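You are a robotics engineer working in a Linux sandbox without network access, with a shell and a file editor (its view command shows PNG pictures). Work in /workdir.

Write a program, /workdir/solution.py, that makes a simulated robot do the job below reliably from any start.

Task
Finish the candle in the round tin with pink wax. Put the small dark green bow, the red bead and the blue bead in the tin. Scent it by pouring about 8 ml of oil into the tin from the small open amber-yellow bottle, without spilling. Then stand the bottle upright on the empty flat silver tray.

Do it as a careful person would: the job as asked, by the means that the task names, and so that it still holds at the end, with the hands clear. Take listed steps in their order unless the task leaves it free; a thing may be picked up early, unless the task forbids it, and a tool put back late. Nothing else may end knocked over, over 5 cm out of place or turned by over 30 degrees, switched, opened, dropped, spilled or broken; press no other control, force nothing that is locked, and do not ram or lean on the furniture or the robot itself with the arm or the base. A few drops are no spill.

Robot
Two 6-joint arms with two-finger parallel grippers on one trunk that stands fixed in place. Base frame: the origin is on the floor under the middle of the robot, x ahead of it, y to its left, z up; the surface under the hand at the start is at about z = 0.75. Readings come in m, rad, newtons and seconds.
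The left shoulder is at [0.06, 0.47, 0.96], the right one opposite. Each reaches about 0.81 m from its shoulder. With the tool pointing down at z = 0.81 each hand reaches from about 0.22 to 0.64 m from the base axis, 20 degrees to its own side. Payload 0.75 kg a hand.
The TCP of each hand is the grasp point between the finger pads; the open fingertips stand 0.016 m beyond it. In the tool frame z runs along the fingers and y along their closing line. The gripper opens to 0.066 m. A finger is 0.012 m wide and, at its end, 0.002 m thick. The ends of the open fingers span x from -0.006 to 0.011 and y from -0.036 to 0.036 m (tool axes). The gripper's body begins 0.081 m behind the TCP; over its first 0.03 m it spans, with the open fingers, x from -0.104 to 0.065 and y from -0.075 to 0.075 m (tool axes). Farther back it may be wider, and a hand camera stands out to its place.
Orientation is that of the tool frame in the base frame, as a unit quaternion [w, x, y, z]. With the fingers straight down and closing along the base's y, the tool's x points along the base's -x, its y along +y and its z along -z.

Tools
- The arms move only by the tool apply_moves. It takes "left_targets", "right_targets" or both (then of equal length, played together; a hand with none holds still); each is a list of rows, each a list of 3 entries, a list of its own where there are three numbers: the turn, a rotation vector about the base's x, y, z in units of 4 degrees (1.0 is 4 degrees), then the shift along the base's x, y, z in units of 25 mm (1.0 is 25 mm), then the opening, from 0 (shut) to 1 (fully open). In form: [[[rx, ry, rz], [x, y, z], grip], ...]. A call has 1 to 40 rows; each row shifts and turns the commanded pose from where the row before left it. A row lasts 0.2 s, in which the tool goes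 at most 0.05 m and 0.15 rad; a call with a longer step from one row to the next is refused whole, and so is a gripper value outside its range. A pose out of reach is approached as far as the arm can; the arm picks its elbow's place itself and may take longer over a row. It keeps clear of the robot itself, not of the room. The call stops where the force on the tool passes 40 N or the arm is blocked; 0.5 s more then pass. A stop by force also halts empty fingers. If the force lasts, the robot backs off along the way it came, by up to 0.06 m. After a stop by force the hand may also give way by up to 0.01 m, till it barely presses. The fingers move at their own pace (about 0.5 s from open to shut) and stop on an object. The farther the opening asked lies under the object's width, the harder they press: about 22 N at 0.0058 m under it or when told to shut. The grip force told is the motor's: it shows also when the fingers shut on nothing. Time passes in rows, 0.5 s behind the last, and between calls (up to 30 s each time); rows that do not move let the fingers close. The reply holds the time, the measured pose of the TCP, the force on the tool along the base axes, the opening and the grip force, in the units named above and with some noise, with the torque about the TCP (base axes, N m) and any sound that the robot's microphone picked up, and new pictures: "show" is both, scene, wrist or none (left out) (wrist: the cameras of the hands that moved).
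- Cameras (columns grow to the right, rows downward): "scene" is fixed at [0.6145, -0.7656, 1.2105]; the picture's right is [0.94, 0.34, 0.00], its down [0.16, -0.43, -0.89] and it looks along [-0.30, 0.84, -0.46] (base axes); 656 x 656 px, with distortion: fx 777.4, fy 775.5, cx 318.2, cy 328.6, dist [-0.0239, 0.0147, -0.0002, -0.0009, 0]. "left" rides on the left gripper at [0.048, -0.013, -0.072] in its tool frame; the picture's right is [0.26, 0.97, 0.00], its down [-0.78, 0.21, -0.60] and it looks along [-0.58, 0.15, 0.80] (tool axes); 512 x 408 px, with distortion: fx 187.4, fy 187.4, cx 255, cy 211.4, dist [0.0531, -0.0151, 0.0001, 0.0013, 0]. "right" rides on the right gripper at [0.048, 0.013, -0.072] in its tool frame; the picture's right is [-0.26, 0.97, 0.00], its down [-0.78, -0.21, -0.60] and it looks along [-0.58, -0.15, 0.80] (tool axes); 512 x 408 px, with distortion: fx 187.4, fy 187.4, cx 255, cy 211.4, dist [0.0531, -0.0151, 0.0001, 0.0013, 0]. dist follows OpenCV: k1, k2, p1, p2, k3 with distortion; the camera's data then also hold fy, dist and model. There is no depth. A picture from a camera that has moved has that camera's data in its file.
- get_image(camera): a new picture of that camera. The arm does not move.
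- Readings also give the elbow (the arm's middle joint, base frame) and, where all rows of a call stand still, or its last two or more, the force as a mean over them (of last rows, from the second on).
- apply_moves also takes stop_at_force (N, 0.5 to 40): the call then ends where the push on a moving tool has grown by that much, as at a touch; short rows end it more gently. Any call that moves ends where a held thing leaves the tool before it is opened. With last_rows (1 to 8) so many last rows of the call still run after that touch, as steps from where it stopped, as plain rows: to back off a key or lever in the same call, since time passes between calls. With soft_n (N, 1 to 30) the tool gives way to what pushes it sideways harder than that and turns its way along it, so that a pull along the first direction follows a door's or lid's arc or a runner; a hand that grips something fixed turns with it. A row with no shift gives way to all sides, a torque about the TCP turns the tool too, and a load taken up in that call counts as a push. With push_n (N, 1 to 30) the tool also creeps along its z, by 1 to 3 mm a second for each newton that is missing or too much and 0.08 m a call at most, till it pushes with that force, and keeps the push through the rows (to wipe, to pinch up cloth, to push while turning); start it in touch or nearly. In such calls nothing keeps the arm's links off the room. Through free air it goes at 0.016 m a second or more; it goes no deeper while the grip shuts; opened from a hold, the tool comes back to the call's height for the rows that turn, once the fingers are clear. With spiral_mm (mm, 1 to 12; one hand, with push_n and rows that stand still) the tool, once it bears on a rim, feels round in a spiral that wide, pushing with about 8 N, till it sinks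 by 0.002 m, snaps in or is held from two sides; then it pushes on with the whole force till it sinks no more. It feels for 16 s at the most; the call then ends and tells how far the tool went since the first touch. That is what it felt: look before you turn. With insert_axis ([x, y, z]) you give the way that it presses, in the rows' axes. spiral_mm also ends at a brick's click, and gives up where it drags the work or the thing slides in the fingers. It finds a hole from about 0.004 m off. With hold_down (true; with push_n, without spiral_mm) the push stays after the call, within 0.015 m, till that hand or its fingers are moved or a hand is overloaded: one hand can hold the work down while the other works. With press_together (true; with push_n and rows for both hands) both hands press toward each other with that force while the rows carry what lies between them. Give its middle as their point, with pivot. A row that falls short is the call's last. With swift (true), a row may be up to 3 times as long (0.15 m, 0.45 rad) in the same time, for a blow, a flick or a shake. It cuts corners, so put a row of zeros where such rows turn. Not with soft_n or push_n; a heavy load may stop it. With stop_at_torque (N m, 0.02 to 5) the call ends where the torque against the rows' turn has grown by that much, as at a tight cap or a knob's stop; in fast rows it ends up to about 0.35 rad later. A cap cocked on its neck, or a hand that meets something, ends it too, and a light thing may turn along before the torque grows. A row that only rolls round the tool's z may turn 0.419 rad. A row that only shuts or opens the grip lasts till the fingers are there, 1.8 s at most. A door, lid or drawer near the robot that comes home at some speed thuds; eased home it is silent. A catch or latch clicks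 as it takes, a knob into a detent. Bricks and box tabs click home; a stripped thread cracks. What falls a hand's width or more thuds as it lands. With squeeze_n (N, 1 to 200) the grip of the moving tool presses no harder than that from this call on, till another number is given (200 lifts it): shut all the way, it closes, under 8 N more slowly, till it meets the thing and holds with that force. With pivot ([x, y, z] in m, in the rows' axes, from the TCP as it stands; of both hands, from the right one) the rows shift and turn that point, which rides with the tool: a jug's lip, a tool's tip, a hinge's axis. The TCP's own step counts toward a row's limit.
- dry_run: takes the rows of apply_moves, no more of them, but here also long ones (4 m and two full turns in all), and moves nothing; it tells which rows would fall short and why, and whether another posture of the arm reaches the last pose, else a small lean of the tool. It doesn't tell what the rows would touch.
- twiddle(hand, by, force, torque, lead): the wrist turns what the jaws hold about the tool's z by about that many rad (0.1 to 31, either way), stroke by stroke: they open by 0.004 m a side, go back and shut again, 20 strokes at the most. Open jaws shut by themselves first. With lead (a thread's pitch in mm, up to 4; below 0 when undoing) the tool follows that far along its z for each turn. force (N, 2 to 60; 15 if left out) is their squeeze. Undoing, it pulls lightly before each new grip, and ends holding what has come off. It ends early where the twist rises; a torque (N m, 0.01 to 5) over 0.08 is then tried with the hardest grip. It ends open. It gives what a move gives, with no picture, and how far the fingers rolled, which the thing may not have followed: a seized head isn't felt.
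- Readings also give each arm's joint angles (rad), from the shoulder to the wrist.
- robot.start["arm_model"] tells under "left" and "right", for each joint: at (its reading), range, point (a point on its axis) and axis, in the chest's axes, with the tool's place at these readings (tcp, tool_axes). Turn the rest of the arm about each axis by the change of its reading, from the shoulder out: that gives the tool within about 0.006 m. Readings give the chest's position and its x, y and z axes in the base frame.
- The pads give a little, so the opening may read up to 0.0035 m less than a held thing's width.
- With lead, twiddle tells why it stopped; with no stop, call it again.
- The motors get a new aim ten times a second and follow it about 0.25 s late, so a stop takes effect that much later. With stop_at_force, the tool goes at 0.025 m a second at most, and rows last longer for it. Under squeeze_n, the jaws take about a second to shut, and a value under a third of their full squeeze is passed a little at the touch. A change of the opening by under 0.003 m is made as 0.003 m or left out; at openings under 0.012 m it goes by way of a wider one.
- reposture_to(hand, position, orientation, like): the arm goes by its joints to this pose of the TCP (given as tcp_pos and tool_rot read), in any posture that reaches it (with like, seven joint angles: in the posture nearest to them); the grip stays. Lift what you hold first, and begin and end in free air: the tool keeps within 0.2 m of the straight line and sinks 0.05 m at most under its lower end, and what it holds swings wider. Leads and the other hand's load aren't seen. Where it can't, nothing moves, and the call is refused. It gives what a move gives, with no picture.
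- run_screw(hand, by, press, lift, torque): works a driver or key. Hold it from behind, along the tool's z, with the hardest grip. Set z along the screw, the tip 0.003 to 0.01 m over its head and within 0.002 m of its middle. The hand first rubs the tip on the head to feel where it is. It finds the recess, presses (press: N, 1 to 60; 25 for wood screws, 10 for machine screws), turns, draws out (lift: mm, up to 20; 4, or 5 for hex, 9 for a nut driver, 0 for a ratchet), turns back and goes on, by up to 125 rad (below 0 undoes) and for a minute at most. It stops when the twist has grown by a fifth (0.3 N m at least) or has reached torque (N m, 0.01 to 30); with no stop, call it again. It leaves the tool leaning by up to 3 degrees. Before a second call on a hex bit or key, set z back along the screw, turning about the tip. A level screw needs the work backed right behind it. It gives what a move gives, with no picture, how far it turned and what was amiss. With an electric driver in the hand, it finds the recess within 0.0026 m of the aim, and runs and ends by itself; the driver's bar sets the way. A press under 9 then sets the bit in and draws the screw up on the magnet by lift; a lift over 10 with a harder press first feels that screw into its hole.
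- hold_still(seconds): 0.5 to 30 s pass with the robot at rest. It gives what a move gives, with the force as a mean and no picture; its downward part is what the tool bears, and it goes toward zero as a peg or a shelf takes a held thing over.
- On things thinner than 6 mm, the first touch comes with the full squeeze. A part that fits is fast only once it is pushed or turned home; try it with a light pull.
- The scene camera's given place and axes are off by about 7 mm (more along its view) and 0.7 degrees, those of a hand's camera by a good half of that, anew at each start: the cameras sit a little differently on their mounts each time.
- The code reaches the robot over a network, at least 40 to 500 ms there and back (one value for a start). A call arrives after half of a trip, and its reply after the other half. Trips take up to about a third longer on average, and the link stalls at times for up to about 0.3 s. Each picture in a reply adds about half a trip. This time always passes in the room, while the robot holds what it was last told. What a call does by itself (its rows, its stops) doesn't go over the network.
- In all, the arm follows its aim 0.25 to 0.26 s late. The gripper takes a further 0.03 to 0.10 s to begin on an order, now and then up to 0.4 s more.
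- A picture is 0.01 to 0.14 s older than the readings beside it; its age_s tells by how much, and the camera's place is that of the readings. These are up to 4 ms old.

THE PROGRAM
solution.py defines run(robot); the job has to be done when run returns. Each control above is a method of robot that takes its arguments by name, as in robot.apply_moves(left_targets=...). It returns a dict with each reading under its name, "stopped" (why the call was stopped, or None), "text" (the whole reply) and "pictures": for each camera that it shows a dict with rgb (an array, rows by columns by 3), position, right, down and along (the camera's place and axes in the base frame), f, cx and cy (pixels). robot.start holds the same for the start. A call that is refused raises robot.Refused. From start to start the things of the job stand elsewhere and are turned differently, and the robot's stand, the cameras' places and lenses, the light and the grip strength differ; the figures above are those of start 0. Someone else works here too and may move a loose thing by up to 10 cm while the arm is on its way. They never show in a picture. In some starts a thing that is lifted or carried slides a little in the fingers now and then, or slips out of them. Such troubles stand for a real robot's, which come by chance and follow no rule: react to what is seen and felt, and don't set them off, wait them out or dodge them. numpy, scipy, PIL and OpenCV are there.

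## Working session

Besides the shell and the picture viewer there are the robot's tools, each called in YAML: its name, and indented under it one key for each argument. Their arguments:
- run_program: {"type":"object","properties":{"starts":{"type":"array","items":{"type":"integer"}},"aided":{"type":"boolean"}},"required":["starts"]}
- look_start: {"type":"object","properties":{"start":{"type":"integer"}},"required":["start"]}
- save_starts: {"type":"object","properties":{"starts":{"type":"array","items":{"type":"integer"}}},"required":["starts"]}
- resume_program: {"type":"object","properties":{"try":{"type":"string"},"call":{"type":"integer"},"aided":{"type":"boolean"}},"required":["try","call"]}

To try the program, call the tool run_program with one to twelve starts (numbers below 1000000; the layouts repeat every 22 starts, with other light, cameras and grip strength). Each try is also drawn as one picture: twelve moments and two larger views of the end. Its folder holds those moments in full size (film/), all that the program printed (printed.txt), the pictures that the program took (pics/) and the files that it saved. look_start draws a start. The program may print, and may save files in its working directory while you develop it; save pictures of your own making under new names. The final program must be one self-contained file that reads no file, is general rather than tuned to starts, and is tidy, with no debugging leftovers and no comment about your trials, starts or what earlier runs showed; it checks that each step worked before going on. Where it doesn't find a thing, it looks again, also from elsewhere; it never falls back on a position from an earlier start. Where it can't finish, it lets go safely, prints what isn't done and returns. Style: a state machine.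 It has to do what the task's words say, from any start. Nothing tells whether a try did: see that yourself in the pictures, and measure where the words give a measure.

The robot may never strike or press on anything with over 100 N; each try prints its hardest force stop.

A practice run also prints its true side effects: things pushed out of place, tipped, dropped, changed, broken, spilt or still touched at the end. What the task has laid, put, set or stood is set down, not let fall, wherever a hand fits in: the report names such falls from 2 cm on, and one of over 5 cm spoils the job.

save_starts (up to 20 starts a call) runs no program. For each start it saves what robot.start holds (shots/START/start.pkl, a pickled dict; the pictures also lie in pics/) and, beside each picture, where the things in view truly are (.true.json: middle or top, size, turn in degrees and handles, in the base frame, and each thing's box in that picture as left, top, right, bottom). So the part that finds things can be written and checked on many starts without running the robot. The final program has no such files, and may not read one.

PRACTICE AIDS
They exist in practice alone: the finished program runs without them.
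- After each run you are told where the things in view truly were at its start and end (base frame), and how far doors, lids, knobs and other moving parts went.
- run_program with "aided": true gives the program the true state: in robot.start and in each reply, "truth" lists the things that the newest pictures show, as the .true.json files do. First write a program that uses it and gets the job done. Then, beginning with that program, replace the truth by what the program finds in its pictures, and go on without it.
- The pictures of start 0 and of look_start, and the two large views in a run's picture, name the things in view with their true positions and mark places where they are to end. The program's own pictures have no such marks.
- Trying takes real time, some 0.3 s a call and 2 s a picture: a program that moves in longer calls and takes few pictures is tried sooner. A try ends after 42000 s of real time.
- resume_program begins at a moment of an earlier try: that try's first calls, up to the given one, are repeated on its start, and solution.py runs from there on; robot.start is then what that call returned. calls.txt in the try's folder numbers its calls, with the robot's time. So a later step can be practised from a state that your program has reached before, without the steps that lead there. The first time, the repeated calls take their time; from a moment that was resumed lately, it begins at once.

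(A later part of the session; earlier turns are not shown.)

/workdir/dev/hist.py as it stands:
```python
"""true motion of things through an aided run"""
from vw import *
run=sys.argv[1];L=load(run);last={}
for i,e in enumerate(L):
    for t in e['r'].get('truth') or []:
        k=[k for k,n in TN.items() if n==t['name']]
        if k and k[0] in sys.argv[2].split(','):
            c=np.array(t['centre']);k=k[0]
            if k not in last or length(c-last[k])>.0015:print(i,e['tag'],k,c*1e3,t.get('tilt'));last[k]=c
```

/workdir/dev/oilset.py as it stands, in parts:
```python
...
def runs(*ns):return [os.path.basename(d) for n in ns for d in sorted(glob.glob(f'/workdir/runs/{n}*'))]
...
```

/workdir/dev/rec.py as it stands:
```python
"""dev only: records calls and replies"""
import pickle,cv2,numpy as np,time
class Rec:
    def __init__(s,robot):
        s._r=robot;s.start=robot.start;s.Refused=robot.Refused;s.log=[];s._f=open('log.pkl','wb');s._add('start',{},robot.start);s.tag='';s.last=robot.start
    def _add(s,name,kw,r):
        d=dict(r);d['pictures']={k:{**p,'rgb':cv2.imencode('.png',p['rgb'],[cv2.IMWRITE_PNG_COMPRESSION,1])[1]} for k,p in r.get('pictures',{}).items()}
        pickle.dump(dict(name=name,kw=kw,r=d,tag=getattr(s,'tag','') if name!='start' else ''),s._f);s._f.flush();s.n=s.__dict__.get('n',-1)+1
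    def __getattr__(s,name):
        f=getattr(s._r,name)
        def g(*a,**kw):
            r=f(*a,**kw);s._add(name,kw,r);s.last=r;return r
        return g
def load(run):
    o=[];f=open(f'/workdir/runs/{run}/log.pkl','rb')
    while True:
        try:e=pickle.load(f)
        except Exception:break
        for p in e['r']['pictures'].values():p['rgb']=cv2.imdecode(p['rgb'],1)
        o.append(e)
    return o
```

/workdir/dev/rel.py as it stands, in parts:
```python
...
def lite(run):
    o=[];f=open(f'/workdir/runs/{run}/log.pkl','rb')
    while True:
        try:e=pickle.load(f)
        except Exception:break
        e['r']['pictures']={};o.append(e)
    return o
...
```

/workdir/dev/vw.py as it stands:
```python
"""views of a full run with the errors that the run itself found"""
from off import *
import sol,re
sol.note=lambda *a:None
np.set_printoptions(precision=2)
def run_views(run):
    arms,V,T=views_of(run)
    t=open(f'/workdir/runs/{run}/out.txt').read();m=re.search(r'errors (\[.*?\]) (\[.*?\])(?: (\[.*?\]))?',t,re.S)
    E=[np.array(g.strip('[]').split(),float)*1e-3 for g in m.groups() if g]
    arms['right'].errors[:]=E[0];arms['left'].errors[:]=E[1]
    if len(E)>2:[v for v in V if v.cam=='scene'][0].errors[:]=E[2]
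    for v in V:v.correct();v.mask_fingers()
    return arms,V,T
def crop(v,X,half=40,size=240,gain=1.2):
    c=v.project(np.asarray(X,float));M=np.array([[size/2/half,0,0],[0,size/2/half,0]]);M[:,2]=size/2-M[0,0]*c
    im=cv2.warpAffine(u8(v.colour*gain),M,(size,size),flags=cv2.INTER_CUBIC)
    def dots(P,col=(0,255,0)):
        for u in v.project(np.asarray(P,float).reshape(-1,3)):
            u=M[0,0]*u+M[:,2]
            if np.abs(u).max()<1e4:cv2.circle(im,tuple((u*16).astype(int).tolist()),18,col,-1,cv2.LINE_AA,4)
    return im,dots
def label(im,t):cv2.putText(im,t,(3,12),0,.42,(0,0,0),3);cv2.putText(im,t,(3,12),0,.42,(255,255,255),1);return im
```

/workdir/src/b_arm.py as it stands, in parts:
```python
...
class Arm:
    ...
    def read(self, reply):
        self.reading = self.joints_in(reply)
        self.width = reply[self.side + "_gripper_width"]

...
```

```bash
cd /workdir/dev; cat droploop.py rel.py wrapper.py; ls -d ../runs/02[2-7]*; for r in ../runs/02[3-7]*; do echo $r; head -c 1200 $r/printed.txt; done; python3 - <<'EOF'
import pickle
for o in pickle.load(open('relall.pkl','rb')):
    if o['r2']>25:print({k:(round(float(v),1) if not isinstance(v,(str,dict)) else v) for k,v in o.items()})
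EOF
```

```text
"""dev only: drop the bow into the tin again and again"""
import sol,math,numpy as np
from sol import *
def patch(job,N=60,pick=None,name=BOW,extra=0.007):
    rng=np.random.default_rng(int(abs(job.arms[0].reading.sum())*1e4))
    TN={BOW:'green resin bow',RED_BEAD:'red glass bead',BLUE_BEAD:'blue glass bead'}
    def tr(n):
        for _ in range(2):
            t={t['name']:t for t in job.robot.last['truth']}
            if n in t:return t[n]
            job.robot.get_image(camera='scene' if _ else job.arm.side)
        t={t['name']:t for t in job.robot.last['truth']}
        return t.get(n)
    def rel():
        b,n=tr(TN[name]),tr('candle tin')
        if not b:return 'lost',1e9
        o=(np.array(b['centre'])-[*n['centre'][:2],.75])*1e3
        return 'r %4.1f z %4.1f tilt %3d rad %3d'%(length(o[:2]),o[2],b['tilt'],abs((b['yaw']-np.degrees(math.atan2(o[1],o[0]))+90)%180-90)),length(o[:2])
    def poses(heads,leans,foot):
        arm=job.arm;h,l=combine(heads,leans);ax=tool_axes(h,l);pl=nipping(foot,ax)
        q=arm.inverse(pl,ax);q2=arm.inverse(pl+.05*UP,ax)
        cost=np.abs(q-arm.posture).max(-1)*.2+l+0*q2.sum(-1)
        if np.isnan(cost).all():return None
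        i=np.nanargmin(cost);return pl[i],ax[i]
    def loop():
        arm,room=job.arm,job.room
        off=room.places[TIN]-[*tr('candle tin')['centre'][:2],TABLE]
        n=0;miss=0
        while n<N and miss<12:
            try:
                if not job.holding:
                    b=tr(TN[name]);c=np.array(b['centre']);tin=np.array(tr('candle tin')['centre']);room.places[TIN]=np.r_[tin[:2],TABLE]+off
                    inside=length((c-tin)[:2])<.025
                    foot=np.r_[c[:2],TABLE+.0045*inside]+off
                    yaw=math.radians(b['yaw'])+rng.normal(0,.1+.1*miss)
                    pa=poses([yaw,yaw+math.pi],np.radians([0,10,20,30]),foot)
                    if pa is None:miss+=1;continue
                    pl,ax=pa;arm.opening=.02 if inside else .038
                    arm.slide(arm.pose[0]*[1,1,0]+.81*UP,arm.pose[1],.1)
                    arm.follow(arm.way(arm.posture,arm.posture_at(pl+.04*UP,ax)),.15,.7)
                    arm.settle(pl+.04*UP,ax,.002);arm.slide(pl+.01*UP,ax);arm.settle(pl+.01*UP,ax,.002,2);arm.touch(pl,ax)
                    arm.grip(0,squeeze_n=15);arm.slide(pl+.04*UP,ax)
                    if arm.width<.003 or tr(TN[name])['centre'][2]<.775:
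                        miss+=1;sol.note('miss',arm.width,rel());arm.grip(.02);continue
                    job.holding=True
                miss=0
                tin=np.array(tr('candle tin')['centre']);room.places[TIN]=np.r_[tin[:2],TABLE]+off
                r,ang,z=pick(rng)
                y=arm.pose[1][:,1];h=math.atan2(y[1],y[0])-math.pi/2
                lean0=math.acos(min(1,-arm.pose[1][2,2]))
                spot=np.r_[room.places[TIN][:2],WAX_LEVEL+z]+r*level(h+ang)
                pa=poses([h],[rng.choice(np.radians([0,10,20,20,30,40]))],spot) or poses([h],np.radians([0,10,20,30,40]),spot)
                pl,ax=pa
                arm.follow(arm.way(arm.posture,arm.posture_at(pl+.02*UP,ax)),.1);arm.settle(pl+.02*UP,ax,.002)
                arm.slide(pl,ax);arm.settle(pl,ax,.003)
                a,w=rel(),arm.width;job.open_hand(arm.width+extra);b=rel();arm.slide(pl+.045*UP,ax);c=rel()
                n+=1
                sol.note('DROP',n,'plan %.0f %4.0f w %.1f'%(r*1e3,np.degrees(ang),w*1e3),'|',a[0],'|',b[0],'|',c[0],'| tin moved %.0f'%(length((np.array(tr('candle tin')['centre'])-tin))*1e3),'FLUNG' if c[1]>25 else '')
                if c[1]>1e8:break
            except Trouble as e:
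                sol.note('TROUBLE',e);miss+=1;job.make_safe()
        return None
    job.drop=loop
from oilset import *
import pickle
np.set_printoptions(precision=0)
def lite(run):
    o=[];f=open(f'/workdir/runs/{run}/log.pkl','rb')
    while True:
        try:e=pickle.load(f)
        except Exception:break
        e['r']['pictures']={};o.append(e)
    return o
if __name__=='__main__':
  rows=[]
  for run in runs(*sys.argv[1:]):
    L=lite(run);pv=None
    for i,e in enumerate(L):
        if not e['tag'].startswith('drop') or e['name']!='apply_moves':continue
        n=e['tag'].split(':')[1];s='right' if 'right_targets' in e['kw'] else 'left'
        T=lambda e:{t['name']:t for t in e['r']['truth']}
        if pv and pv['tag']==e['tag'] and pv['kw'][s+'_targets'][-1][2]==0 and e['kw'][s+'_targets'][-1][2]>0:
            a,b,c=T(pv),T(e),T(L[i+2])
            if TN[n] in a and TN[n] in b:
                t=np.array(a['candle tin']['centre'])*[1,1,0];p,q=(np.array(x[TN[n]]['centre'])-t for x in(a,b));t2=np.array(c['candle tin']['centre'])*[1,1,0]
                rows.append((n,length(p[:2]),f"{run[4:]:8} {n[:3]} r{length(p[:2])*1e3:3.0f} z{p[2]*1e3:.0f} t{a[TN[n]]['tilt']:3} -> r{length(q[:2])*1e3:3.0f} z{q[2]*1e3:.0f} t{b[TN[n]]['tilt']:3} d{length((q-p)[:2])*1e3:3.0f} tin{length(t2-t)*1e3:2.0f}"))
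        pv=e
  R=[r[2] for r in sorted(rows,key=lambda r:(r[0]!=BOW,r[1]))];h=(len(R)+1)//2
  for a,b in zip(R[:h],R[h:]+['']):print(a,' | ',b)
import sys
sys.path.insert(0,'/workdir/dev')
import sol, numpy as np, time, pickle, os
from rec import Rec
np.set_printoptions(precision=2,suppress=True,linewidth=200)
RESUME=None
def patch(job):pass
#CONFIG
def run(robot):
    robot=Rec(robot);f=open('out.txt','w',buffering=1);t0=time.process_time();states={}
    def note(*a):
        if a[0]=='==':
            robot.tag=a[1]+':'+str(a[2])
            states.setdefault(robot.n,pickle.dumps((a[1],{k:v for k,v in job.__dict__.items() if k not in('robot','arms','arm') and not callable(v)},[{k:v for k,v in x.__dict__.items() if k!='robot'} for x in job.arms],job.arms.index(job.arm))))
            pickle.dump(states,open('states.pkl','wb'))
        print(*a,*(['call',robot.n,'cpu %.0f'%(time.process_time()-t0)] if a[0]=='==' else []),file=f)
        if a[0]=='  POUR' and robot.start.get('truth'):
            t={t['name']:t for t in robot.get_image(camera='scene')['truth']}
            b,n=t.get('yellow fragrance oil bottle'),t.get('candle tin')
            if b and n:
                arm=job.arm;p,R=arm.pose;ax=R@job.hold.axis;h=sol.unit(ax*[1,1,0]);c=np.array(b['centre'])
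                lip=c+ax*sol.BOTTLE_HEIGHT/2-[0,0,sol.NECK_RADIUS];d=lip-n['centre']
                print('  TRUE tilt',b['tilt'],'lip onward %.1f aside %.1f over rim %.1f'%(d@h*1e3,np.cross(h,d)[2]*1e3,(lip[2]-.776)*1e3),file=f)
    sol.note=note
    if RESUME:robot.start={**robot.start,'pictures':{}}
    job=sol.Job(robot)
    if RESUME:
        name,d,arms,i=pickle.loads(pickle.load(open(f'/workdir/runs/{RESUME[0]}/states.pkl','rb'))[RESUME[1]])
        job.__dict__.update(d);job.arm=job.arms[i]
        for a,x in zip(job.arms,arms):a.__dict__.update(x)
        def resumed():
            del job.survey;return getattr(job,name)
        job.survey=resumed
    patch(job);job.run()
../runs/022_start78
../runs/022_start83
../runs/023_start78
../runs/024_start78
../runs/025_start82
../runs/025_start89
../runs/026_start78
../runs/027_start78
../runs/023_start78
{'t': 120.0, 'right_tcp_pos': [0.5766, -0.1526, 0.7821], 'right_tool_rot': [0.19, -0.497, 0.836, 0.134], 'right_ft_force': [3.1, 1.5, 5.4], 'right_ft_torque': [-0.18, 0.32, 0.19], 'right_gripper_width': 0.0118, 'right_grasp_force': 13.5, 'right_joint angles': [0.456, 0.888, 0.0, 1.178, 0.436, 0.754, -0.89], 'right_elbow': [0.303, -0.351, 1.1029], "right joints allow a turn about the tool's z of": [3.84, -2.094]}
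right {'name': 'green resin bow', 'centre': [0.579, -0.151, 0.769], 'size': [0.02, 0.012, 0.005], 'yaw': 61.0, 'tilt': 20, 'foot_top_z': [0.763, 0.775]}
right {'name': 'candle tin', 'centre': [0.574, -0.16, 0.763], 'size': [0.058, 0.056, 0.026], 'yaw': -108.0, 'tilt': 0, 'foot_top_z': [0.75, 0.776]}
right {'name': 'steel melting pot', 'centre': [0.669, 0.029, 0.85], 'size': [0.148, 0.287, 0.06], 'yaw': -97.0, 'tilt': 0, 'foot_top_z': [0.82, 0.88], 'handles': [[0.579, 0.04, 0.875]]}
scene {'name': 'green resin bow', 'centre': [0.579, -0.151, 0.769], 'size': [0.02, 0.012, 0.005], 'yaw': 61.0, 'tilt': 20, 'foot_top_z': [0.763, 0.774]}
scene {'name': 'candle tin', 'centre': [0.574, -0.16, 0.763], 'size': [0.058, 0.056, 0.026], 'yaw': -108.0, 'tilt': 0, 'foot_top_z': [0.75, 0.77../runs/024_start78
{'t': 121.8, 'right_tcp_pos': [0.5766, -0.1531, 0.7803], 'right_tool_rot': [0.192, -0.494, 0.837, 0.136], 'right_ft_force': [-5.2, -1.8, 3.3], 'right_mean force': [1.28, 1.15, 3.92], 'right_ft_torque': [0.08, -0.22, -0.16], 'right_gripper_width': 0.0187, 'right_grasp_force': 0.1, 'right_joint angles': [0.454, 0.888, 0.0, 1.187, 0.449, 0.742, -0.897], 'right_elbow': [0.3031, -0.352, 1.1029], "right joints allow a turn about the tool's z of": [3.84, -2.094]}
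right {'name': 'green resin bow', 'centre': [0.744, -0.06, 0.752], 'size': [0.02, 0.012, 0.005], 'yaw': -10.0, 'tilt': 180, 'foot_top_z': [0.75, 0.755]}
right {'name': 'candle tin', 'centre': [0.574, -0.16, 0.763], 'size': [0.058, 0.056, 0.026], 'yaw': -108.0, 'tilt': 0, 'foot_top_z': [0.75, 0.776]}
right {'name': 'steel melting pot', 'centre': [0.669, 0.029, 0.85], 'size': [0.148, 0.287, 0.06], 'yaw': -97.0, 'tilt': 0, 'foot_top_z': [0.82, 0.88], 'handles': [[0.579, 0.04, 0.875]]}
scene {'name': 'candle tin', 'centre': [0.574, -0.16, 0.763], 'size': [0.058, 0.056, 0.026], 'yaw': -108.0, 'tilt': 0, 'foot_top_z': [0.75, 0.776]}
scene {'name': 'steel melting pot', 'centre': [0.669, 0.029, 0.85], 'size': [0.148, 0.287, 0.06], 'yaw':../runs/025_start82
not done: the green bow is not in the tin
not done: the red bead is not in the tin
not done: the blue bead is not in the tin
not done: 0.0 ml of 8 ml of oil are poured
not done: the bottle does not stand on the tray
../runs/025_start89
not done: the green bow is not in the tin
not done: the red bead is not in the tin
not done: the blue bead is not in the tin
not done: 0.0 ml of 8 ml of oil are poured
not done: the bottle does not stand on the tray
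../runs/026_start78
Traceback (most recent call last):
  File "solution.py", line 5, in run
    show('start',robot.get_image(camera='right'))
    ~~~~^^^^^^^^^^^^^^^^^^^^^^^^^^^^^^^^^^^^^^^^^
  File "solution.py", line 4, in show
    print(tag,r['right_gripper_width'],r['right_tcp_pos'],[(t['centre'],t['tilt'],t['yaw']) for t in r['truth'] if 'bow' in t['name']])
              ~^^^^^^^^^^^^^^^^^^^^^^^
KeyError: 'right_gripper_width'
../runs/027_start78
start None None [([0.579, -0.151, 0.769], 20, 61.0)]
wait 0.0118 [0.5764, -0.153, 0.7815] [([0.579, -0.151, 0.768], 20, 61.0)]
open 0.0187 [0.5764, -0.153, 0.7808] [([0.579, -0.15, 0.76], 21, 59.0)]
{'run': '015_start53', 'name': 'green bow', 'lean': 19.1, 'x': -3.0, 'y': 1.0, 'z': 20.0, 'w': 11.6, 'w2': 18.6, 'f': 14.2, 'dt': 2.0, 'r2': 118.1, 'z2': 2.0, 'kw': {}}
{'run': '028_start97', 'name': 'red bead', 'lean': 8.8, 'x': -7.0, 'y': -0.1, 'z': 28.0, 'w': 12.4, 'w2': 18.4, 'f': 15.7, 'dt': 2.0, 'r2': 139.5, 'z2': 7.0, 'kw': {}}
{'run': '032_start101', 'name': 'green bow', 'lean': 4.9, 'x': 3.6, 'y': 8.3, 'z': 18.0, 'w': 11.8, 'w2': 17.8, 'f': 14.9, 'dt': 1.7, 'r2': 126.6, 'z2': 2.0, 'kw': {}}
{'run': '032_start114', 'name': 'green bow', 'lean': 28.9, 'x': 0.5, 'y': -10.8, 'z': 20.0, 'w': 11.7, 'w2': 17.7, 'f': 13.9, 'dt': 1.7, 'r2': 192.2, 'z2': 2.0, 'kw': {}}
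```

```bash
cd /workdir; for r in runs/025*; do echo $r; grep -c DROP $r/out.txt; grep -c miss $r/out.txt; grep "DROP" $r/out.txt | awk '{print}' | cut -c1-130 | grep -n FLUNG; grep DROP $r/out.txt | sed 's/.*w [0-9.]* | r *[0-9.]* z *\([0-9.]*\) .*/\1/' | cut -c1-4| tr '\n' ' '; echo; done; grep DROP runs/025_start82/out.txt | head -8 | cut -c1-170; cat dev/rec.py
```

```text
runs/025_start82
23
21
21.0 26.0 32.0 27.0 29.0 25.0 28.0 24.0 29.0 28.0 20.0 28.0 30.0 29.0 32.0 23.0 20.0 21.0 24.0 26.0 26.0 22.0 23.0 
runs/025_start89
61
17
24.0 24.0 22.0 23.0 28.0 27.0 25.0 26.0 28.0 25.0 24.0 26.0 28.0 24.0 28.0 27.0 20.0 25.0 26.0 22.0 23.0 26.0 21.0 27.0 25.0 26.0 26.0 28.0 25.0 17.0 27.0 29.0 32.0 31.0 26.0 27.0 24.0 25.0 28.0 25.0 26.0 28.0 23.0 23.0 24.0 19.0 29.0 28.0 26.0 29.0 29.0 25.0 29.0 27.0 25.0 28.0 25.0 31.0 25.0 31.0 21.0 
DROP 1 plan 9  192 w 11.5 | r  9.4 z 21.0 tilt  10 rad  17 | r  9.4 z 10.0 tilt  25 rad  15 | r  9.4 z 10.0 tilt  25 rad  16 | tin moved 1 
DROP 2 plan 10   -9 w 11.5 | r  6.7 z 26.0 tilt  43 rad   6 | r  7.2 z 11.0 tilt  38 rad  27 | r  7.2 z 11.0 tilt  38 rad  27 | tin moved 0 
DROP 3 plan 9   -1 w 12.2 | r 17.1 z 32.0 tilt  18 rad   0 | r  5.8 z 12.0 tilt 136 rad  27 | r  8.1 z 11.0 tilt 144 rad  41 | tin moved 14 
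DROP 4 plan 4  165 w 7.9 | r  5.0 z 27.0 tilt  98 rad  39 | r  6.1 z 10.0 tilt  90 rad  81 | r  6.0 z 10.0 tilt  90 rad  71 | tin moved 27 
DROP 5 plan 11  173 w 7.9 | r  4.0 z 29.0 tilt  91 rad  76 | r  6.3 z 10.0 tilt  90 rad  88 | r  6.3 z 10.0 tilt  90 rad  88 | tin moved 33 
DROP 6 plan 10  189 w 7.9 | r  4.0 z 25.0 tilt  91 rad  70 | r  8.1 z 13.0 tilt  84 rad  51 | r  7.8 z 10.0 tilt  90 rad  70 | tin moved 28 
DROP 7 plan 5  179 w 7.9 | r  4.5 z 28.0 tilt  92 rad  45 | r  8.1 z 10.0 tilt  90 rad  49 | r  8.1 z 10.0 tilt  90 rad  49 | tin moved 35 
DROP 8 plan 12   14 w 4.0 | r  5.4 z 24.0 tilt  90 rad  11 | r 12.2 z 13.0 tilt  88 rad   4 | r 12.2 z 13.0 tilt  88 rad   4 | tin moved 1 
"""dev only: records calls and replies"""
import pickle,cv2,numpy as np,time
class Rec:
    def __init__(s,robot):
        s._r=robot;s.start=robot.start;s.Refused=robot.Refused;s.log=[];s._f=open('log.pkl','wb');s._add('start',{},robot.start);s.tag='';s.last=robot.start
    def _add(s,name,kw,r):
        d=dict(r);d['pictures']={k:{**p,'rgb':cv2.imencode('.png',p['rgb'],[cv2.IMWRITE_PNG_COMPRESSION,1])[1]} for k,p in r.get('pictures',{}).items()}
        pickle.dump(dict(name=name,kw=kw,r=d,tag=getattr(s,'tag','') if name!='start' else ''),s._f);s._f.flush();s.n=s.__dict__.get('n',-1)+1
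    def __getattr__(s,name):
        f=getattr(s._r,name)
        def g(*a,**kw):
            r=f(*a,**kw);s._add(name,kw,r);s.last=r;return r
        return g
def load(run):
    o=[];f=open(f'/workdir/runs/{run}/log.pkl','rb')
    while True:
        try:e=pickle.load(f)
        except Exception:break
        for p in e['r']['pictures'].values():p['rgb']=cv2.imdecode(p['rgb'],1)
        o.append(e)
    return o
```

```bash
cd /workdir/dev; python3 - <<'EOF'
import pickle,collections
O=pickle.load(open('relall.pkl','rb'))
for bow in(1,0):
    c=collections.defaultdict(lambda:[0,0])
    for o in O:
        if ('bow' in o['name'])==bow:c[round(o['z'])][0]+=1;c[round(o['z'])][1]+=o['r2']>25
    print('bow' if bow else 'bead',{k:tuple(map(int,c[k])) for k in sorted(c)})
EOF
grep -n "==" ../runs/032_start114/out.txt | head -8; grep -n "drop green" ../runs/032_start101/out.txt; sed -n 64,68p ../runs/032_start114/calls.txt
```

```text
bow {17: (1, 0), 18: (2, 1), 19: (3, 0), 20: (10, 2), 21: (11, 0), 22: (9, 0), 23: (7, 0), 24: (10, 0), 25: (9, 0), 26: (6, 0), 27: (2, 0)}
bead {21: (2, 0), 22: (3, 0), 23: (7, 0), 24: (9, 0), 25: (15, 0), 26: (25, 0), 27: (18, 0), 28: (27, 1), 29: (17, 0), 30: (5, 0), 31: (1, 0)}
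1:== survey None right call 0 cpu 0
33:== choose None right call 40 cpu 9
42:== approach green bow right call 41 cpu 10
45:== nip green bow right call 43 cpu 10
53:== deliver green bow right call 59 cpu 10
59:== drop green bow right call 60 cpu 11
65:== survey green bow right call 69 cpu 11
97:== choose green bow right call 109 cpu 17
107:== drop green bow right call 105 cpu 18
170:== drop green bow right call 165 cpu 26
64 113.7 s apply_moves
65 114.5 s apply_moves
66 116.2 s apply_moves
67 117.6 s apply_moves
68 119.2 s apply_moves
```

```bash
cd /workdir; python3 - <<'EOF'
import pickle
f=open('runs/032_start114/log.pkl','rb')
for i in range(67):e=pickle.load(f)
print(e['kw'])
EOF
cat > solution.py <<'EOF'
import numpy as np
def show(tag, r):
    print(tag, r.get('t'), r.get('right_gripper_width'), [(t['name'][:9], np.round(np.array(t['centre'])*1e3).tolist(), t.get('tilt')) for t in r.get('truth') or [] if 'bow' in t['name']], [l for l in r['text'].split('\n') if 'heard' in l])
def run(robot):
    z=[[0,0,0],[0,0,0]]
    show('open',robot.apply_moves(right_targets=[z+[0.0177/0.066]]*4,show='both'))
EOF
```

```text
{'right_targets': [[[0.0, 0.0, 0.0], [0.0, 0.0, 0.0], 0.2681818181818182], [[0.0, 0.0, 0.0], [0.0, 0.0, 0.0], 0.2681818181818182], [[0.0, 0.0, 0.0], [0.0, 0.0, 0.0], 0.2681818181818182], [[0.0, 0.0, 0.0], [0.0, 0.0, 0.0], 0.2681818181818182]]}
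```

resume_program:
  try: "032_start114"
  call: 65
  aided: true

```text
start 114: the program ran to its end; ended at 116 s after 1 calls; force stops 0; side effects: none; picture: runs/033_start114/film.png
truly, at the start (base frame, m): green resin bow middle [0.447, -0.082, 0.752], turned 16.0 degrees; candle tin middle [0.546, -0.047, 0.763], turned 22.0 degrees; red glass bead middle [0.305, -0.153, 0.757], turned -64.0 degrees; blue glass bead middle [0.455, -0.299, 0.757], turned -159.0 degrees; yellow fragrance oil bottle middle [0.568, 0.037, 0.783], turned 78.0 degrees; cooling tray middle [0.298, 0.219, 0.756], turned 6.0 degrees; yellow fragrance oil bottle cap middle [0.36, -0.04, 0.757], turned -90.0 degrees; white glass bead middle [0.48, -0.26, 0.757], turned -90.0 degrees
truly, at the end (base frame, m): candle tin middle [0.546, -0.046, 0.763], turned 23.0 degrees; red glass bead middle [0.305, -0.153, 0.757], turned -64.0 degrees; blue glass bead middle [0.455, -0.299, 0.757], turned -159.0 degrees; yellow fragrance oil bottle middle [0.568, 0.037, 0.783], turned 78.0 degrees; cooling tray middle [0.298, 0.219, 0.756], turned 6.0 degrees; hot plate dial middle [0.625, 0.029, 0.778], turned to 0.0 degrees (shut 0.0, open 243.0); yellow fragrance oil bottle cap middle [0.36, -0.04, 0.757], turned -90.0 degrees; steel stirring spoon middle [0.678, 0.061, 0.858], turned 28.0 degrees; hot plate middle [0.71, 0.066, 0.785], turned -91.0 degrees; steel melting pot middle [0.669, 0.079, 0.85], turned -97.0 degrees; white glass bead middle [0.48, -0.26, 0.757], turned -90.0 degrees; silicone heart mould middle [0.806, -0.154, 0.766], turned -86.0 degrees; hot plate plug middle [0.712, 0.27, 0.791], turned -95.0 degrees; orange paintbrush middle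 [0.886, 0.059, 0.848], turned -99.0 degrees; cream glass bead middle [0.806, -0.321, 0.755], turned 10.0 degrees; brush mug middle [0.928, 0.05, 0.8], turned -90.0 degrees
truly, parts that move: tweezers leaf turns from 6 (shut) to 0 (open) degrees: -0 at the start, -0 to -0 on the way, -0 at the end; hot plate dial turns from 0 (shut) to 243 (open) degrees: 0 at the start, 0 to 0 on the way, 0 at the end
open 116.2 0.0177 [] []
```

```bash
cd /workdir; sed -i "s/,show='both'//" solution.py; cat solution.py | tail -2
```

```text
    z=[[0,0,0],[0,0,0]]
    show('open',robot.apply_moves(right_targets=[z+[0.0177/0.066]]*4))
```

resume_program:
  try: "032_start114"
  call: 65
  aided: true

```text
start 114: the program ran to its end; ended at 116 s after 1 calls; force stops 0; side effects: none; picture: runs/034_start114/film.png
truly, at the start (base frame, m): green resin bow middle [0.447, -0.082, 0.752], turned 16.0 degrees; candle tin middle [0.546, -0.047, 0.763], turned 22.0 degrees; red glass bead middle [0.305, -0.153, 0.757], turned -64.0 degrees; blue glass bead middle [0.455, -0.299, 0.757], turned -159.0 degrees; yellow fragrance oil bottle middle [0.568, 0.037, 0.783], turned 78.0 degrees; cooling tray middle [0.298, 0.219, 0.756], turned 6.0 degrees; yellow fragrance oil bottle cap middle [0.36, -0.04, 0.757], turned -90.0 degrees; white glass bead middle [0.48, -0.26, 0.757], turned -90.0 degrees
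truly, at the end (base frame, m): candle tin middle [0.546, -0.046, 0.763], turned 23.0 degrees; red glass bead middle [0.305, -0.153, 0.757], turned -64.0 degrees; blue glass bead middle [0.455, -0.299, 0.757], turned -159.0 degrees; yellow fragrance oil bottle middle [0.568, 0.037, 0.783], turned 78.0 degrees; cooling tray middle [0.298, 0.219, 0.756], turned 6.0 degrees; hot plate dial middle [0.625, 0.029, 0.778], turned to 0.0 degrees (shut 0.0, open 243.0); yellow fragrance oil bottle cap middle [0.36, -0.04, 0.757], turned -90.0 degrees; steel stirring spoon middle [0.678, 0.061, 0.858], turned 28.0 degrees; hot plate middle [0.71, 0.066, 0.785], turned -91.0 degrees; steel melting pot middle [0.669, 0.079, 0.85], turned -97.0 degrees; white glass bead middle [0.48, -0.26, 0.757], turned -90.0 degrees; silicone heart mould middle [0.806, -0.154, 0.766], turned -86.0 degrees; hot plate plug middle [0.712, 0.27, 0.791], turned -95.0 degrees; orange paintbrush middle [0.886, 0.059, 0.848], turned -99.0 degrees; cream glass bead middle [0.806, -0.321, 0.755], turned 10.0 degrees; blue socket button middle [0.676, 0.292, 0.781], slid to -0.0 (shut 0.0, open 0.003)
truly, parts that move: hot plate dial turns from 0 (shut) to 243 (open) degrees: 0 at the start, 0 to 0 on the way, 0 at the end; blue socket button slides from 0 (shut) to 3 (open) mm: -0 at the start, -0 to -0 on the way, -0 at the end
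open 116.2 0.0177 [('green res', [735.0, -81.0, 752.0], 180)] []
```

```bash
cd /workdir; cat > solution.py <<'EOF'
import numpy as np,time
def show(tag, r):
    print(tag, r.get('t'), r.get('right_gripper_width'), [(t['name'][:9], np.round(np.array(t['centre'])*1e3).tolist(), t.get('tilt')) for t in r.get('truth') or [] if 'bow' in t['name']], [l for l in r['text'].split('\n') if 'heard' in l])
def run(robot):
    z=[[0,0,0],[0,0,0]]
    time.sleep(0.1)
    show('open',robot.apply_moves(right_targets=[z+[0.0177/0.066]]*4))
EOF
```

```text
(no output)
```

resume_program:
  try: "032_start114"
  call: 65
  aided: true

```text
start 114: the program ran to its end; ended at 116 s after 1 calls; force stops 0; side effects: none; picture: runs/035_start114/film.png
truly, at the start (base frame, m): green resin bow middle [0.447, -0.082, 0.752], turned 16.0 degrees; candle tin middle [0.546, -0.047, 0.763], turned 22.0 degrees; red glass bead middle [0.305, -0.153, 0.757], turned -64.0 degrees; blue glass bead middle [0.455, -0.299, 0.757], turned -159.0 degrees; yellow fragrance oil bottle middle [0.568, 0.037, 0.783], turned 78.0 degrees; cooling tray middle [0.298, 0.219, 0.756], turned 6.0 degrees; yellow fragrance oil bottle cap middle [0.36, -0.04, 0.757], turned -90.0 degrees; white glass bead middle [0.48, -0.26, 0.757], turned -90.0 degrees
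truly, at the end (base frame, m): green resin bow middle [0.597, 0.032, 0.756], turned 13.0 degrees; candle tin middle [0.546, -0.047, 0.763], turned 23.0 degrees; red glass bead middle [0.305, -0.153, 0.757], turned -64.0 degrees; blue glass bead middle [0.455, -0.299, 0.757], turned -159.0 degrees; yellow fragrance oil bottle middle [0.568, 0.037, 0.783], turned 78.0 degrees; cooling tray middle [0.298, 0.219, 0.756], turned 6.0 degrees; hot plate dial middle [0.625, 0.029, 0.778], turned to 0.0 degrees (shut 0.0, open 243.0); yellow fragrance oil bottle cap middle [0.36, -0.04, 0.757], turned -90.0 degrees; steel stirring spoon middle [0.678, 0.061, 0.858], turned 28.0 degrees; hot plate middle [0.71, 0.066, 0.785], turned -91.0 degrees; steel melting pot middle [0.669, 0.079, 0.85], turned -97.0 degrees; white glass bead middle [0.48, -0.26, 0.757], turned -90.0 degrees; silicone heart mould middle [0.806, -0.154, 0.766], turned -86.0 degrees; hot plate plug middle [0.712, 0.27, 0.791], turned -95.0 degrees; orange paintbrush middle [0.886, 0.059, 0.848], turned -99.0 degrees; cream glass bead middle [0.806, -0.321, 0.755], turned 10.0 degrees
truly, parts that move: hot plate dial turns from 0 (shut) to 243 (open) degrees: 0 at the start, 0 to 0 on the way, 0 at the end
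open 116.2 0.0177 [('green res', [597.0, 32.0, 756.0], 90)] []
```

```bash
cd /workdir; cat > solution.py <<'EOF'
import numpy as np,time
def show(tag, r):
    print(tag, r.get('t'), r.get('right_gripper_width'), r.get('right_grasp_force'), [(t['name'][:9], np.round(np.array(t['centre'])*1e3).tolist(), t.get('tilt')) for t in r.get('truth') or [] if 'bow' in t['name']], [l for l in r['text'].split('\n') if 'heard' in l])
def run(robot):
    z=[[0,0,0],[0,0,0]]
    show('ease',robot.apply_moves(right_targets=[z+[0]]*3,squeeze_n=1))
    show('open',robot.apply_moves(right_targets=[z+[0.0177/0.066]]*4))
EOF
```

```text
(no output)
```

resume_program:
  try: "032_start114"
  call: 65
  aided: true

```text
start 114: the program ran to its end; ended at 117 s after 2 calls; force stops 0; side effects: none; picture: runs/036_start114/film.png
truly, at the start (base frame, m): green resin bow middle [0.447, -0.082, 0.752], turned 16.0 degrees; candle tin middle [0.546, -0.047, 0.763], turned 22.0 degrees; red glass bead middle [0.305, -0.153, 0.757], turned -64.0 degrees; blue glass bead middle [0.455, -0.299, 0.757], turned -159.0 degrees; yellow fragrance oil bottle middle [0.568, 0.037, 0.783], turned 78.0 degrees; cooling tray middle [0.298, 0.219, 0.756], turned 6.0 degrees; yellow fragrance oil bottle cap middle [0.36, -0.04, 0.757], turned -90.0 degrees; white glass bead middle [0.48, -0.26, 0.757], turned -90.0 degrees
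truly, at the end (base frame, m): green resin bow middle [0.55, -0.057, 0.757], turned 28.0 degrees; candle tin middle [0.546, -0.047, 0.763], turned 22.0 degrees; red glass bead middle [0.305, -0.153, 0.757], turned -64.0 degrees; blue glass bead middle [0.455, -0.299, 0.757], turned -159.0 degrees; yellow fragrance oil bottle middle [0.568, 0.037, 0.783], turned 78.0 degrees; cooling tray middle [0.298, 0.219, 0.756], turned 6.0 degrees; hot plate dial middle [0.625, 0.029, 0.778], turned to 0.0 degrees (shut 0.0, open 243.0); yellow fragrance oil bottle cap middle [0.36, -0.04, 0.757], turned -90.0 degrees; steel stirring spoon middle [0.678, 0.061, 0.858], turned 28.0 degrees; hot plate middle [0.71, 0.066, 0.785], turned -91.0 degrees; steel melting pot middle [0.669, 0.079, 0.85], turned -97.0 degrees; white glass bead middle [0.48, -0.26, 0.757], turned -90.0 degrees; silicone heart mould middle [0.806, -0.154, 0.766], turned -86.0 degrees; hot plate plug middle [0.712, 0.27, 0.791], turned -95.0 degrees; orange paintbrush middle [0.886, 0.059, 0.848], turned -99.0 degrees; cream glass bead middle [0.806, -0.321, 0.755], turned 10.0 degrees
truly, parts that move: hot plate dial turns from 0 (shut) to 243 (open) degrees: 0 at the start, 0 to 0 on the way, 0 at the end
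ease 115.8 0.0117 13.6 [('green res', [550.0, -57.0, 770.0], 20)] []
open 117.3 0.0177 0.0 [('green res', [550.0, -57.0, 757.0], 1)] []
```

```bash
cd /workdir; cat > solution.py <<'EOF'
import numpy as np,time
def show(tag, r):
    print(tag, r.get('t'), r.get('right_gripper_width'), r.get('right_grasp_force'), [(t['name'][:9], np.round(np.array(t['centre'])*1e3).tolist(), t.get('tilt')) for t in r.get('truth') or [] if 'bow' in t['name']], [l for l in r['text'].split('\n') if 'heard' in l])
def run(robot):
    z=[[0,0,0],[0,0,0]]
    time.sleep(2.0)
    show('open',robot.apply_moves(right_targets=[z+[0.0177/0.066]]*4))
EOF
```

```text
(no output)
```

resume_program:
  try: "032_start114"
  call: 65
  aided: true

```text
start 114: the program ran to its end; ended at 118 s after 1 calls; force stops 0; side effects: none; picture: runs/037_start114/film.png
truly, at the start (base frame, m): green resin bow middle [0.447, -0.082, 0.752], turned 16.0 degrees; candle tin middle [0.546, -0.047, 0.763], turned 22.0 degrees; red glass bead middle [0.305, -0.153, 0.757], turned -64.0 degrees; blue glass bead middle [0.455, -0.299, 0.757], turned -159.0 degrees; yellow fragrance oil bottle middle [0.568, 0.037, 0.783], turned 78.0 degrees; cooling tray middle [0.298, 0.219, 0.756], turned 6.0 degrees; yellow fragrance oil bottle cap middle [0.36, -0.04, 0.757], turned -90.0 degrees; white glass bead middle [0.48, -0.26, 0.757], turned -90.0 degrees
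truly, at the end (base frame, m): green resin bow middle [0.55, -0.057, 0.757], turned 28.0 degrees; candle tin middle [0.546, -0.047, 0.763], turned 22.0 degrees; red glass bead middle [0.305, -0.153, 0.757], turned -64.0 degrees; blue glass bead middle [0.455, -0.299, 0.757], turned -159.0 degrees; yellow fragrance oil bottle middle [0.568, 0.037, 0.783], turned 78.0 degrees; cooling tray middle [0.298, 0.219, 0.756], turned 6.0 degrees; hot plate dial middle [0.625, 0.029, 0.778], turned to 0.0 degrees (shut 0.0, open 243.0); yellow fragrance oil bottle cap middle [0.36, -0.04, 0.757], turned -90.0 degrees; steel stirring spoon middle [0.678, 0.061, 0.858], turned 28.0 degrees; hot plate middle [0.71, 0.066, 0.785], turned -91.0 degrees; steel melting pot middle [0.669, 0.079, 0.85], turned -97.0 degrees; white glass bead middle [0.48, -0.26, 0.757], turned -90.0 degrees; silicone heart mould middle [0.806, -0.154, 0.766], turned -86.0 degrees; hot plate plug middle [0.712, 0.27, 0.791], turned -95.0 degrees; orange paintbrush middle [0.886, 0.059, 0.848], turned -99.0 degrees; cream glass bead middle [0.806, -0.321, 0.755], turned 10.0 degrees
truly, parts that move: hot plate dial turns from 0 (shut) to 243 (open) degrees: 0 at the start, 0 to 0 on the way, 0 at the end
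open 118.2 0.0177 0.1 [('green res', [550.0, -57.0, 757.0], 1)] []
```

```bash
cd /workdir; cp dev/fallback_029.py solution.py; cd dev; for s in 110 113; do echo "--- $s"; awk '/== nip blue/{f=1} /== (recover|deliver)/{f=0} f' ../runs/032_start$s/out.txt | cut -c1-110; python3 hist.py 032_start$s "blue bead" | head -9; done; cat nips.py; grep -h -A8 "== nip" ../runs/0{28,32}*/out.txt | grep down | sed 's/.*\[//;s/\]//' | awk '{printf "%.0f ",$3}'
```

```text
--- 110
== nip blue bead right call 98 cpu 13
  reach [ 0.18 -0.48 -0.3 ]
  see blue bead right [ 533.25 -321.66] moved [ 0.65 -0.06] 1.94
  reach [-0.32  1.    0.06]
  see blue bead right [ 533.8  -321.66] moved [0.55 0.01] 1.98
  reach [-0.87  0.99  0.06]
  down [4.41 2.02 5.84]
  closed 0.0
TROUBLE the blue bead is not in the hand
== nip blue bead right call 155 cpu 20
  reach [ 1.14 -0.27 -0.08]
  see blue bead right [ 514.84 -333.22] moved [ 0.09 -0.03] 2.02
  reach [ 0.29  0.33 -0.4 ]
  see blue bead right [ 515.36 -333.73] moved [ 0.52 -0.51] 2.06
  reach [-0.22  0.84 -0.4 ]
  down [1.02 1.22 3.07]
  closed 0.0122
0  blue bead [ 529. -322.  757.] 0
109 nip:blue bead blue bead [ 511. -332.  757.] 148
165 nip:blue bead blue bead [ 511. -331.  797.] 142
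167 drop:blue bead blue bead [ 548. -191.  802.] 151
169 drop:blue bead blue bead [ 539. -194.  792.] 150
170 drop:blue bead blue bead [ 546. -193.  801.] 150
171 drop:blue bead blue bead [ 545. -194.  795.] 150
172 drop:blue bead blue bead [ 542. -196.  792.] 150
173 drop:blue bead blue bead [ 544. -194.  794.] 150
--- 113
== nip blue bead right call 103 cpu 12
  reach [ 1.27 -0.28  0.12]
  see blue bead right [ 607.87 -231.56] moved [0.72 0.31] 1.94
  reach [-1.43 -0.17 -1.59]
  see blue bead right [ 608.43 -231.53] moved [0.56 0.03] 1.96
  reach [ 0.22 -0.04 -0.84]
  down [1.34 0.58 4.35]
  closed 0.0
TROUBLE the blue bead is not in the hand
== nip blue bead right call 166 cpu 19
  reach [-1.23 -0.58 -1.48]
  see blue bead right [ 598.61 -234.05] moved [0.68 0.08] 2.06
  reach [ 0.69 -0.33  1.09]
  see blue bead right [ 598.38 -233.84] moved [-0.23  0.21] 2.08
  reach [ 1.25 -0.41  0.64]
  down [3.3  0.46 3.94]
  closed 0.0
TROUBLE the blue bead is not in the hand
== nip blue bead right call 226 cpu 25
  reach [-0.99 -0.95  0.35]
  see blue bead right [ 511.98 -343.35] moved [-0.15 -0.57] 2.03
  reach [-0.2  -0.5   0.74]
  see blue bead right [ 512.3  -343.28] moved [0.32 0.07] 2.08
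  reach [-0.51 -0.57  0.74]
  down [ 0.84 -1.01  1.54]
  closed 0.0122
0  blue bead [ 606. -232.  757.] 0
120 nip:blue bead blue bead [ 597. -235.  757.] 71
180 nip:blue bead blue bead [ 525. -336.  757.] 90
181 recover:blue bead blue bead [ 513. -342.  757.] 108
238 nip:blue bead blue bead [ 515. -342.  799.] 107
239 deliver:blue bead blue bead [ 516. -341.  801.] 107
240 drop:blue bead blue bead [460. -57. 791.] 90
242 drop:blue bead blue bead [462. -56. 793.] 89
243 drop:blue bead blue bead [463. -54. 795.] 89
from vw import *
import re
for d in sorted(sum([glob.glob('/workdir/runs/%s_*'%p) for p in sys.argv[1:]],[])):
    run=os.path.basename(d);S=pickle.load(open(d+'/states.pkl','rb'));L=load(run);calls=sorted(S)
    downs=re.findall(r'== nip (.*?) (?:left|right) call (\d+).*?(?:  down \[(.*?)\]\n  closed (\S+)|TROUBLE)',open(d+'/out.txt').read(),re.S)
    for name,c,dn,w in downs:
        if name!=BOW or not dn:continue
        c=int(c);n,j,arms,i=pickle.loads(S[c]);R=j['axes'];h=math.atan2(R[1,1],R[0,1])-math.pi/2
        tr=[t for e in L[c:c+14] for t in e['r'].get('truth') or [] if t['name']==TN[BOW]]
        t0=[t for t in tr if t['centre'][2]<.76]
        wrap=lambda a:(a+90)%180-90
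        dn=np.array(dn.split(),float)@rot(2,h)
        print(run,'L%d'%(int(run.split('start')[1])%22),'head %4.0f lean %2.0f yaw-head %4.0f seen-yaw %4.0f'%(np.degrees(h),np.degrees(math.acos(-R[2,2])),wrap(tr[0]['yaw']-np.degrees(h)),wrap(np.degrees(j['room'].headings[BOW])-tr[0]['yaw'])),'down',dn.round(1),w,'pushed',((np.array(t0[-1]['centre'])-tr[0]['centre'])@rot(2,h)*1e3).round(0)[:2],t0[-1]['yaw']-tr[0]['yaw'])
4 2 3 1 1 2 1 1 1 1 1 2 4 3 3 3 2 1 1 2 3 0 1 1 1 1 -0 2 2 1 3 2 1 1 1 1 1 4 6 2 4 5 4 4 4 4 0 0 1 4 2 6 3 1 0 2 2 2 2 4 4 4 4 2 3 1 0 2 1 1 
```

```bash
cd /workdir/dev; cat > touch2.py <<'EOF'
from rel import *
import re
rows=[]
for run in runs(*sys.argv[1:]):
    L=lite(run);txt=open(f'/workdir/runs/{run}/out.txt').read()
    downs=re.findall(r'  down \[(.*?)\]\n  closed (\S+)',txt)
    cl=[i for i,e in enumerate(L) if e['tag'].startswith('nip') and e['kw'].get('squeeze_n')]
    for i,(dn,w) in zip(cl,downs):
        s='right' if 'right_targets' in L[i]['kw'] else 'left'
        P=[np.array(L[k]['r'][s+'_tcp_pos'])*1e3 for k in range(i-3,i+1) if L[k]['name']=='apply_moves']
        if len(P)<4:P=[np.array([e for e in L[:i-2] if e['name']=='apply_moves'][-1]['r'][s+'_tcp_pos'])*1e3]+P
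        q=L[i]['r'][s+'_tool_rot'];R=Rotation.from_quat([*q[1:],q[0]]).as_matrix();h=math.atan2(R[1,1],R[0,1])-math.pi/2
        cmd=np.sum([r[1] for r in L[i-2]['kw'][s+'_targets']],0)*25
        dn=np.array(dn.split(),float)@rot(2,h)
        rows.append((dn[2],'%s %s lean %2.0f down %4.1f %4.1f cmd %5.1f got %5.1f %4.1f %4.1f Fz %4.1f w %s'%(run[9:].rjust(3),L[i]['tag'][4:7],np.degrees(math.acos(-R[2,2])),dn[0],dn[2],cmd[2],P[1][2]-P[0][2],P[2][2]-P[1][2],P[3][2]-P[2][2],L[i-2]['r'][s+'_ft_force'][2],w[3:] or 'MISS')))
R=[r[1] for r in sorted(rows)];h=(len(R)+1)//2
for a,b in zip(R[:h],R[h:]+['']):print(a.ljust(72),'|',b)
EOF
python3 touch2.py 032 | cut -c1-150
```

```text
103 red lean  1 down -0.7  0.1 cmd -27.6 got  -7.5 -0.2  0.4 Fz  5.2 w 124 | 112 blu lean  2 down -0.3  2.1 cmd -21.4 got  -5.5 -0.1  0.2 Fz 10.9 w 12
103 gre lean  9 down  1.7  0.1 cmd  -5.5 got  -7.2  0.0  0.0 Fz  7.4 w 118 | 114 gre lean  9 down  1.5  3.0 cmd -28.8 got  -5.6  1.6  1.3 Fz  9.8 w 11
114 blu lean  2 down -0.5  0.3 cmd -25.2 got  -6.8  0.1  0.5 Fz 12.2 w 123 | 110 blu lean  4 down  0.8  3.1 cmd -16.3 got  -4.3  0.1  0.2 Fz 12.4 w 12
111 red lean 10 down -1.7  0.5 cmd  -7.6 got  -6.5  0.1  0.4 Fz 12.0 w 125 | 110 gre lean  3 down  0.1  3.5 cmd -10.2 got  -4.8  0.0  0.5 Fz 12.6 w 11
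111 gre lean  0 down -0.7  0.7 cmd  -8.7 got  -8.1  0.2 -0.1 Fz 15.7 w 118 | 113 red lean  3 down  2.6  3.7 cmd -22.4 got  -5.1  0.0 -0.2 Fz  5.3 w 12
 97 blu lean 21 down -0.5  0.7 cmd -34.6 got  -7.9  0.0  1.4 Fz  9.6 w 126 | 113 gre lean 18 down  2.0  3.8 cmd -22.0 got  -0.6  0.2  0.0 Fz  6.4 w 11
 97 red lean  1 down -1.5  0.7 cmd  -7.1 got  -6.7  0.0  0.2 Fz 14.0 w 124 | 113 blu lean 12 down  3.2  3.9 cmd -10.4 got  -5.2  1.0  0.5 Fz  9.3 w MI
103 blu lean 29 down -0.1  0.8 cmd  -3.8 got  -6.0  0.0  0.3 Fz  6.7 w 121 | 103 gre lean  9 down -0.2  4.0 cmd -26.0 got  -3.0  0.0  0.7 Fz  8.7 w 15
114 red lean  2 down -0.2  1.1 cmd  -7.4 got  -8.2  0.3  0.3 Fz 15.1 w 123 | 103 gre lean 39 down  1.6  4.1 cmd -13.0 got  -7.8  1.0  1.1 Fz  5.9 w MI
113 blu lean  3 down  1.1  1.5 cmd  -7.3 got  -7.3  0.1  0.1 Fz 11.9 w 122 | 113 blu lean 22 down  1.5  4.3 cmd  -9.2 got  -4.4  1.7  2.4 Fz 12.0 w MI
111 blu lean  1 down -0.3  1.6 cmd -14.6 got  -7.7  0.3  0.5 Fz 13.3 w 122 | 103 gre lean 31 down  0.5  4.4 cmd  -9.1 got  -1.6 -1.9 -1.2 Fz  5.8 w 11
112 gre lean  2 down -1.8  1.6 cmd  -6.7 got  -6.3  0.0  0.2 Fz 16.8 w 118 | 103 gre lean 29 down  1.5  4.4 cmd -29.3 got  -2.1 -1.0 -0.3 Fz  5.3 w 11
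 97 gre lean 10 down  1.4  1.6 cmd  -9.6 got  -5.9  0.1  0.1 Fz 11.5 w 117 | 101 red lean  4 down -0.2  4.5 cmd -10.5 got  -3.5  0.1  0.6 Fz 16.1 w 12
101 gre lean  5 down  0.2  1.6 cmd  -9.4 got  -5.6 -0.1  0.1 Fz  9.9 w 118 | 101 blu lean  4 down  0.4  4.8 cmd -14.1 got  -4.7  0.4  1.7 Fz 14.8 w 12
110 red lean  3 down -1.1  1.7 cmd -11.0 got  -5.9  0.0  0.1 Fz 12.1 w 124 | 110 blu lean  4 down  4.7  5.8 cmd -27.4 got  -4.9  2.8  1.1 Fz 13.2 w MI
112 red lean  2 down  1.2  2.0 cmd -11.4 got  -6.3 -0.1  0.5 Fz 13.0 w 126 | 101 gre lean  4 down -0.8  5.9 cmd -14.3 got  -2.0  0.4  0.7 Fz 19.0 w 11
```

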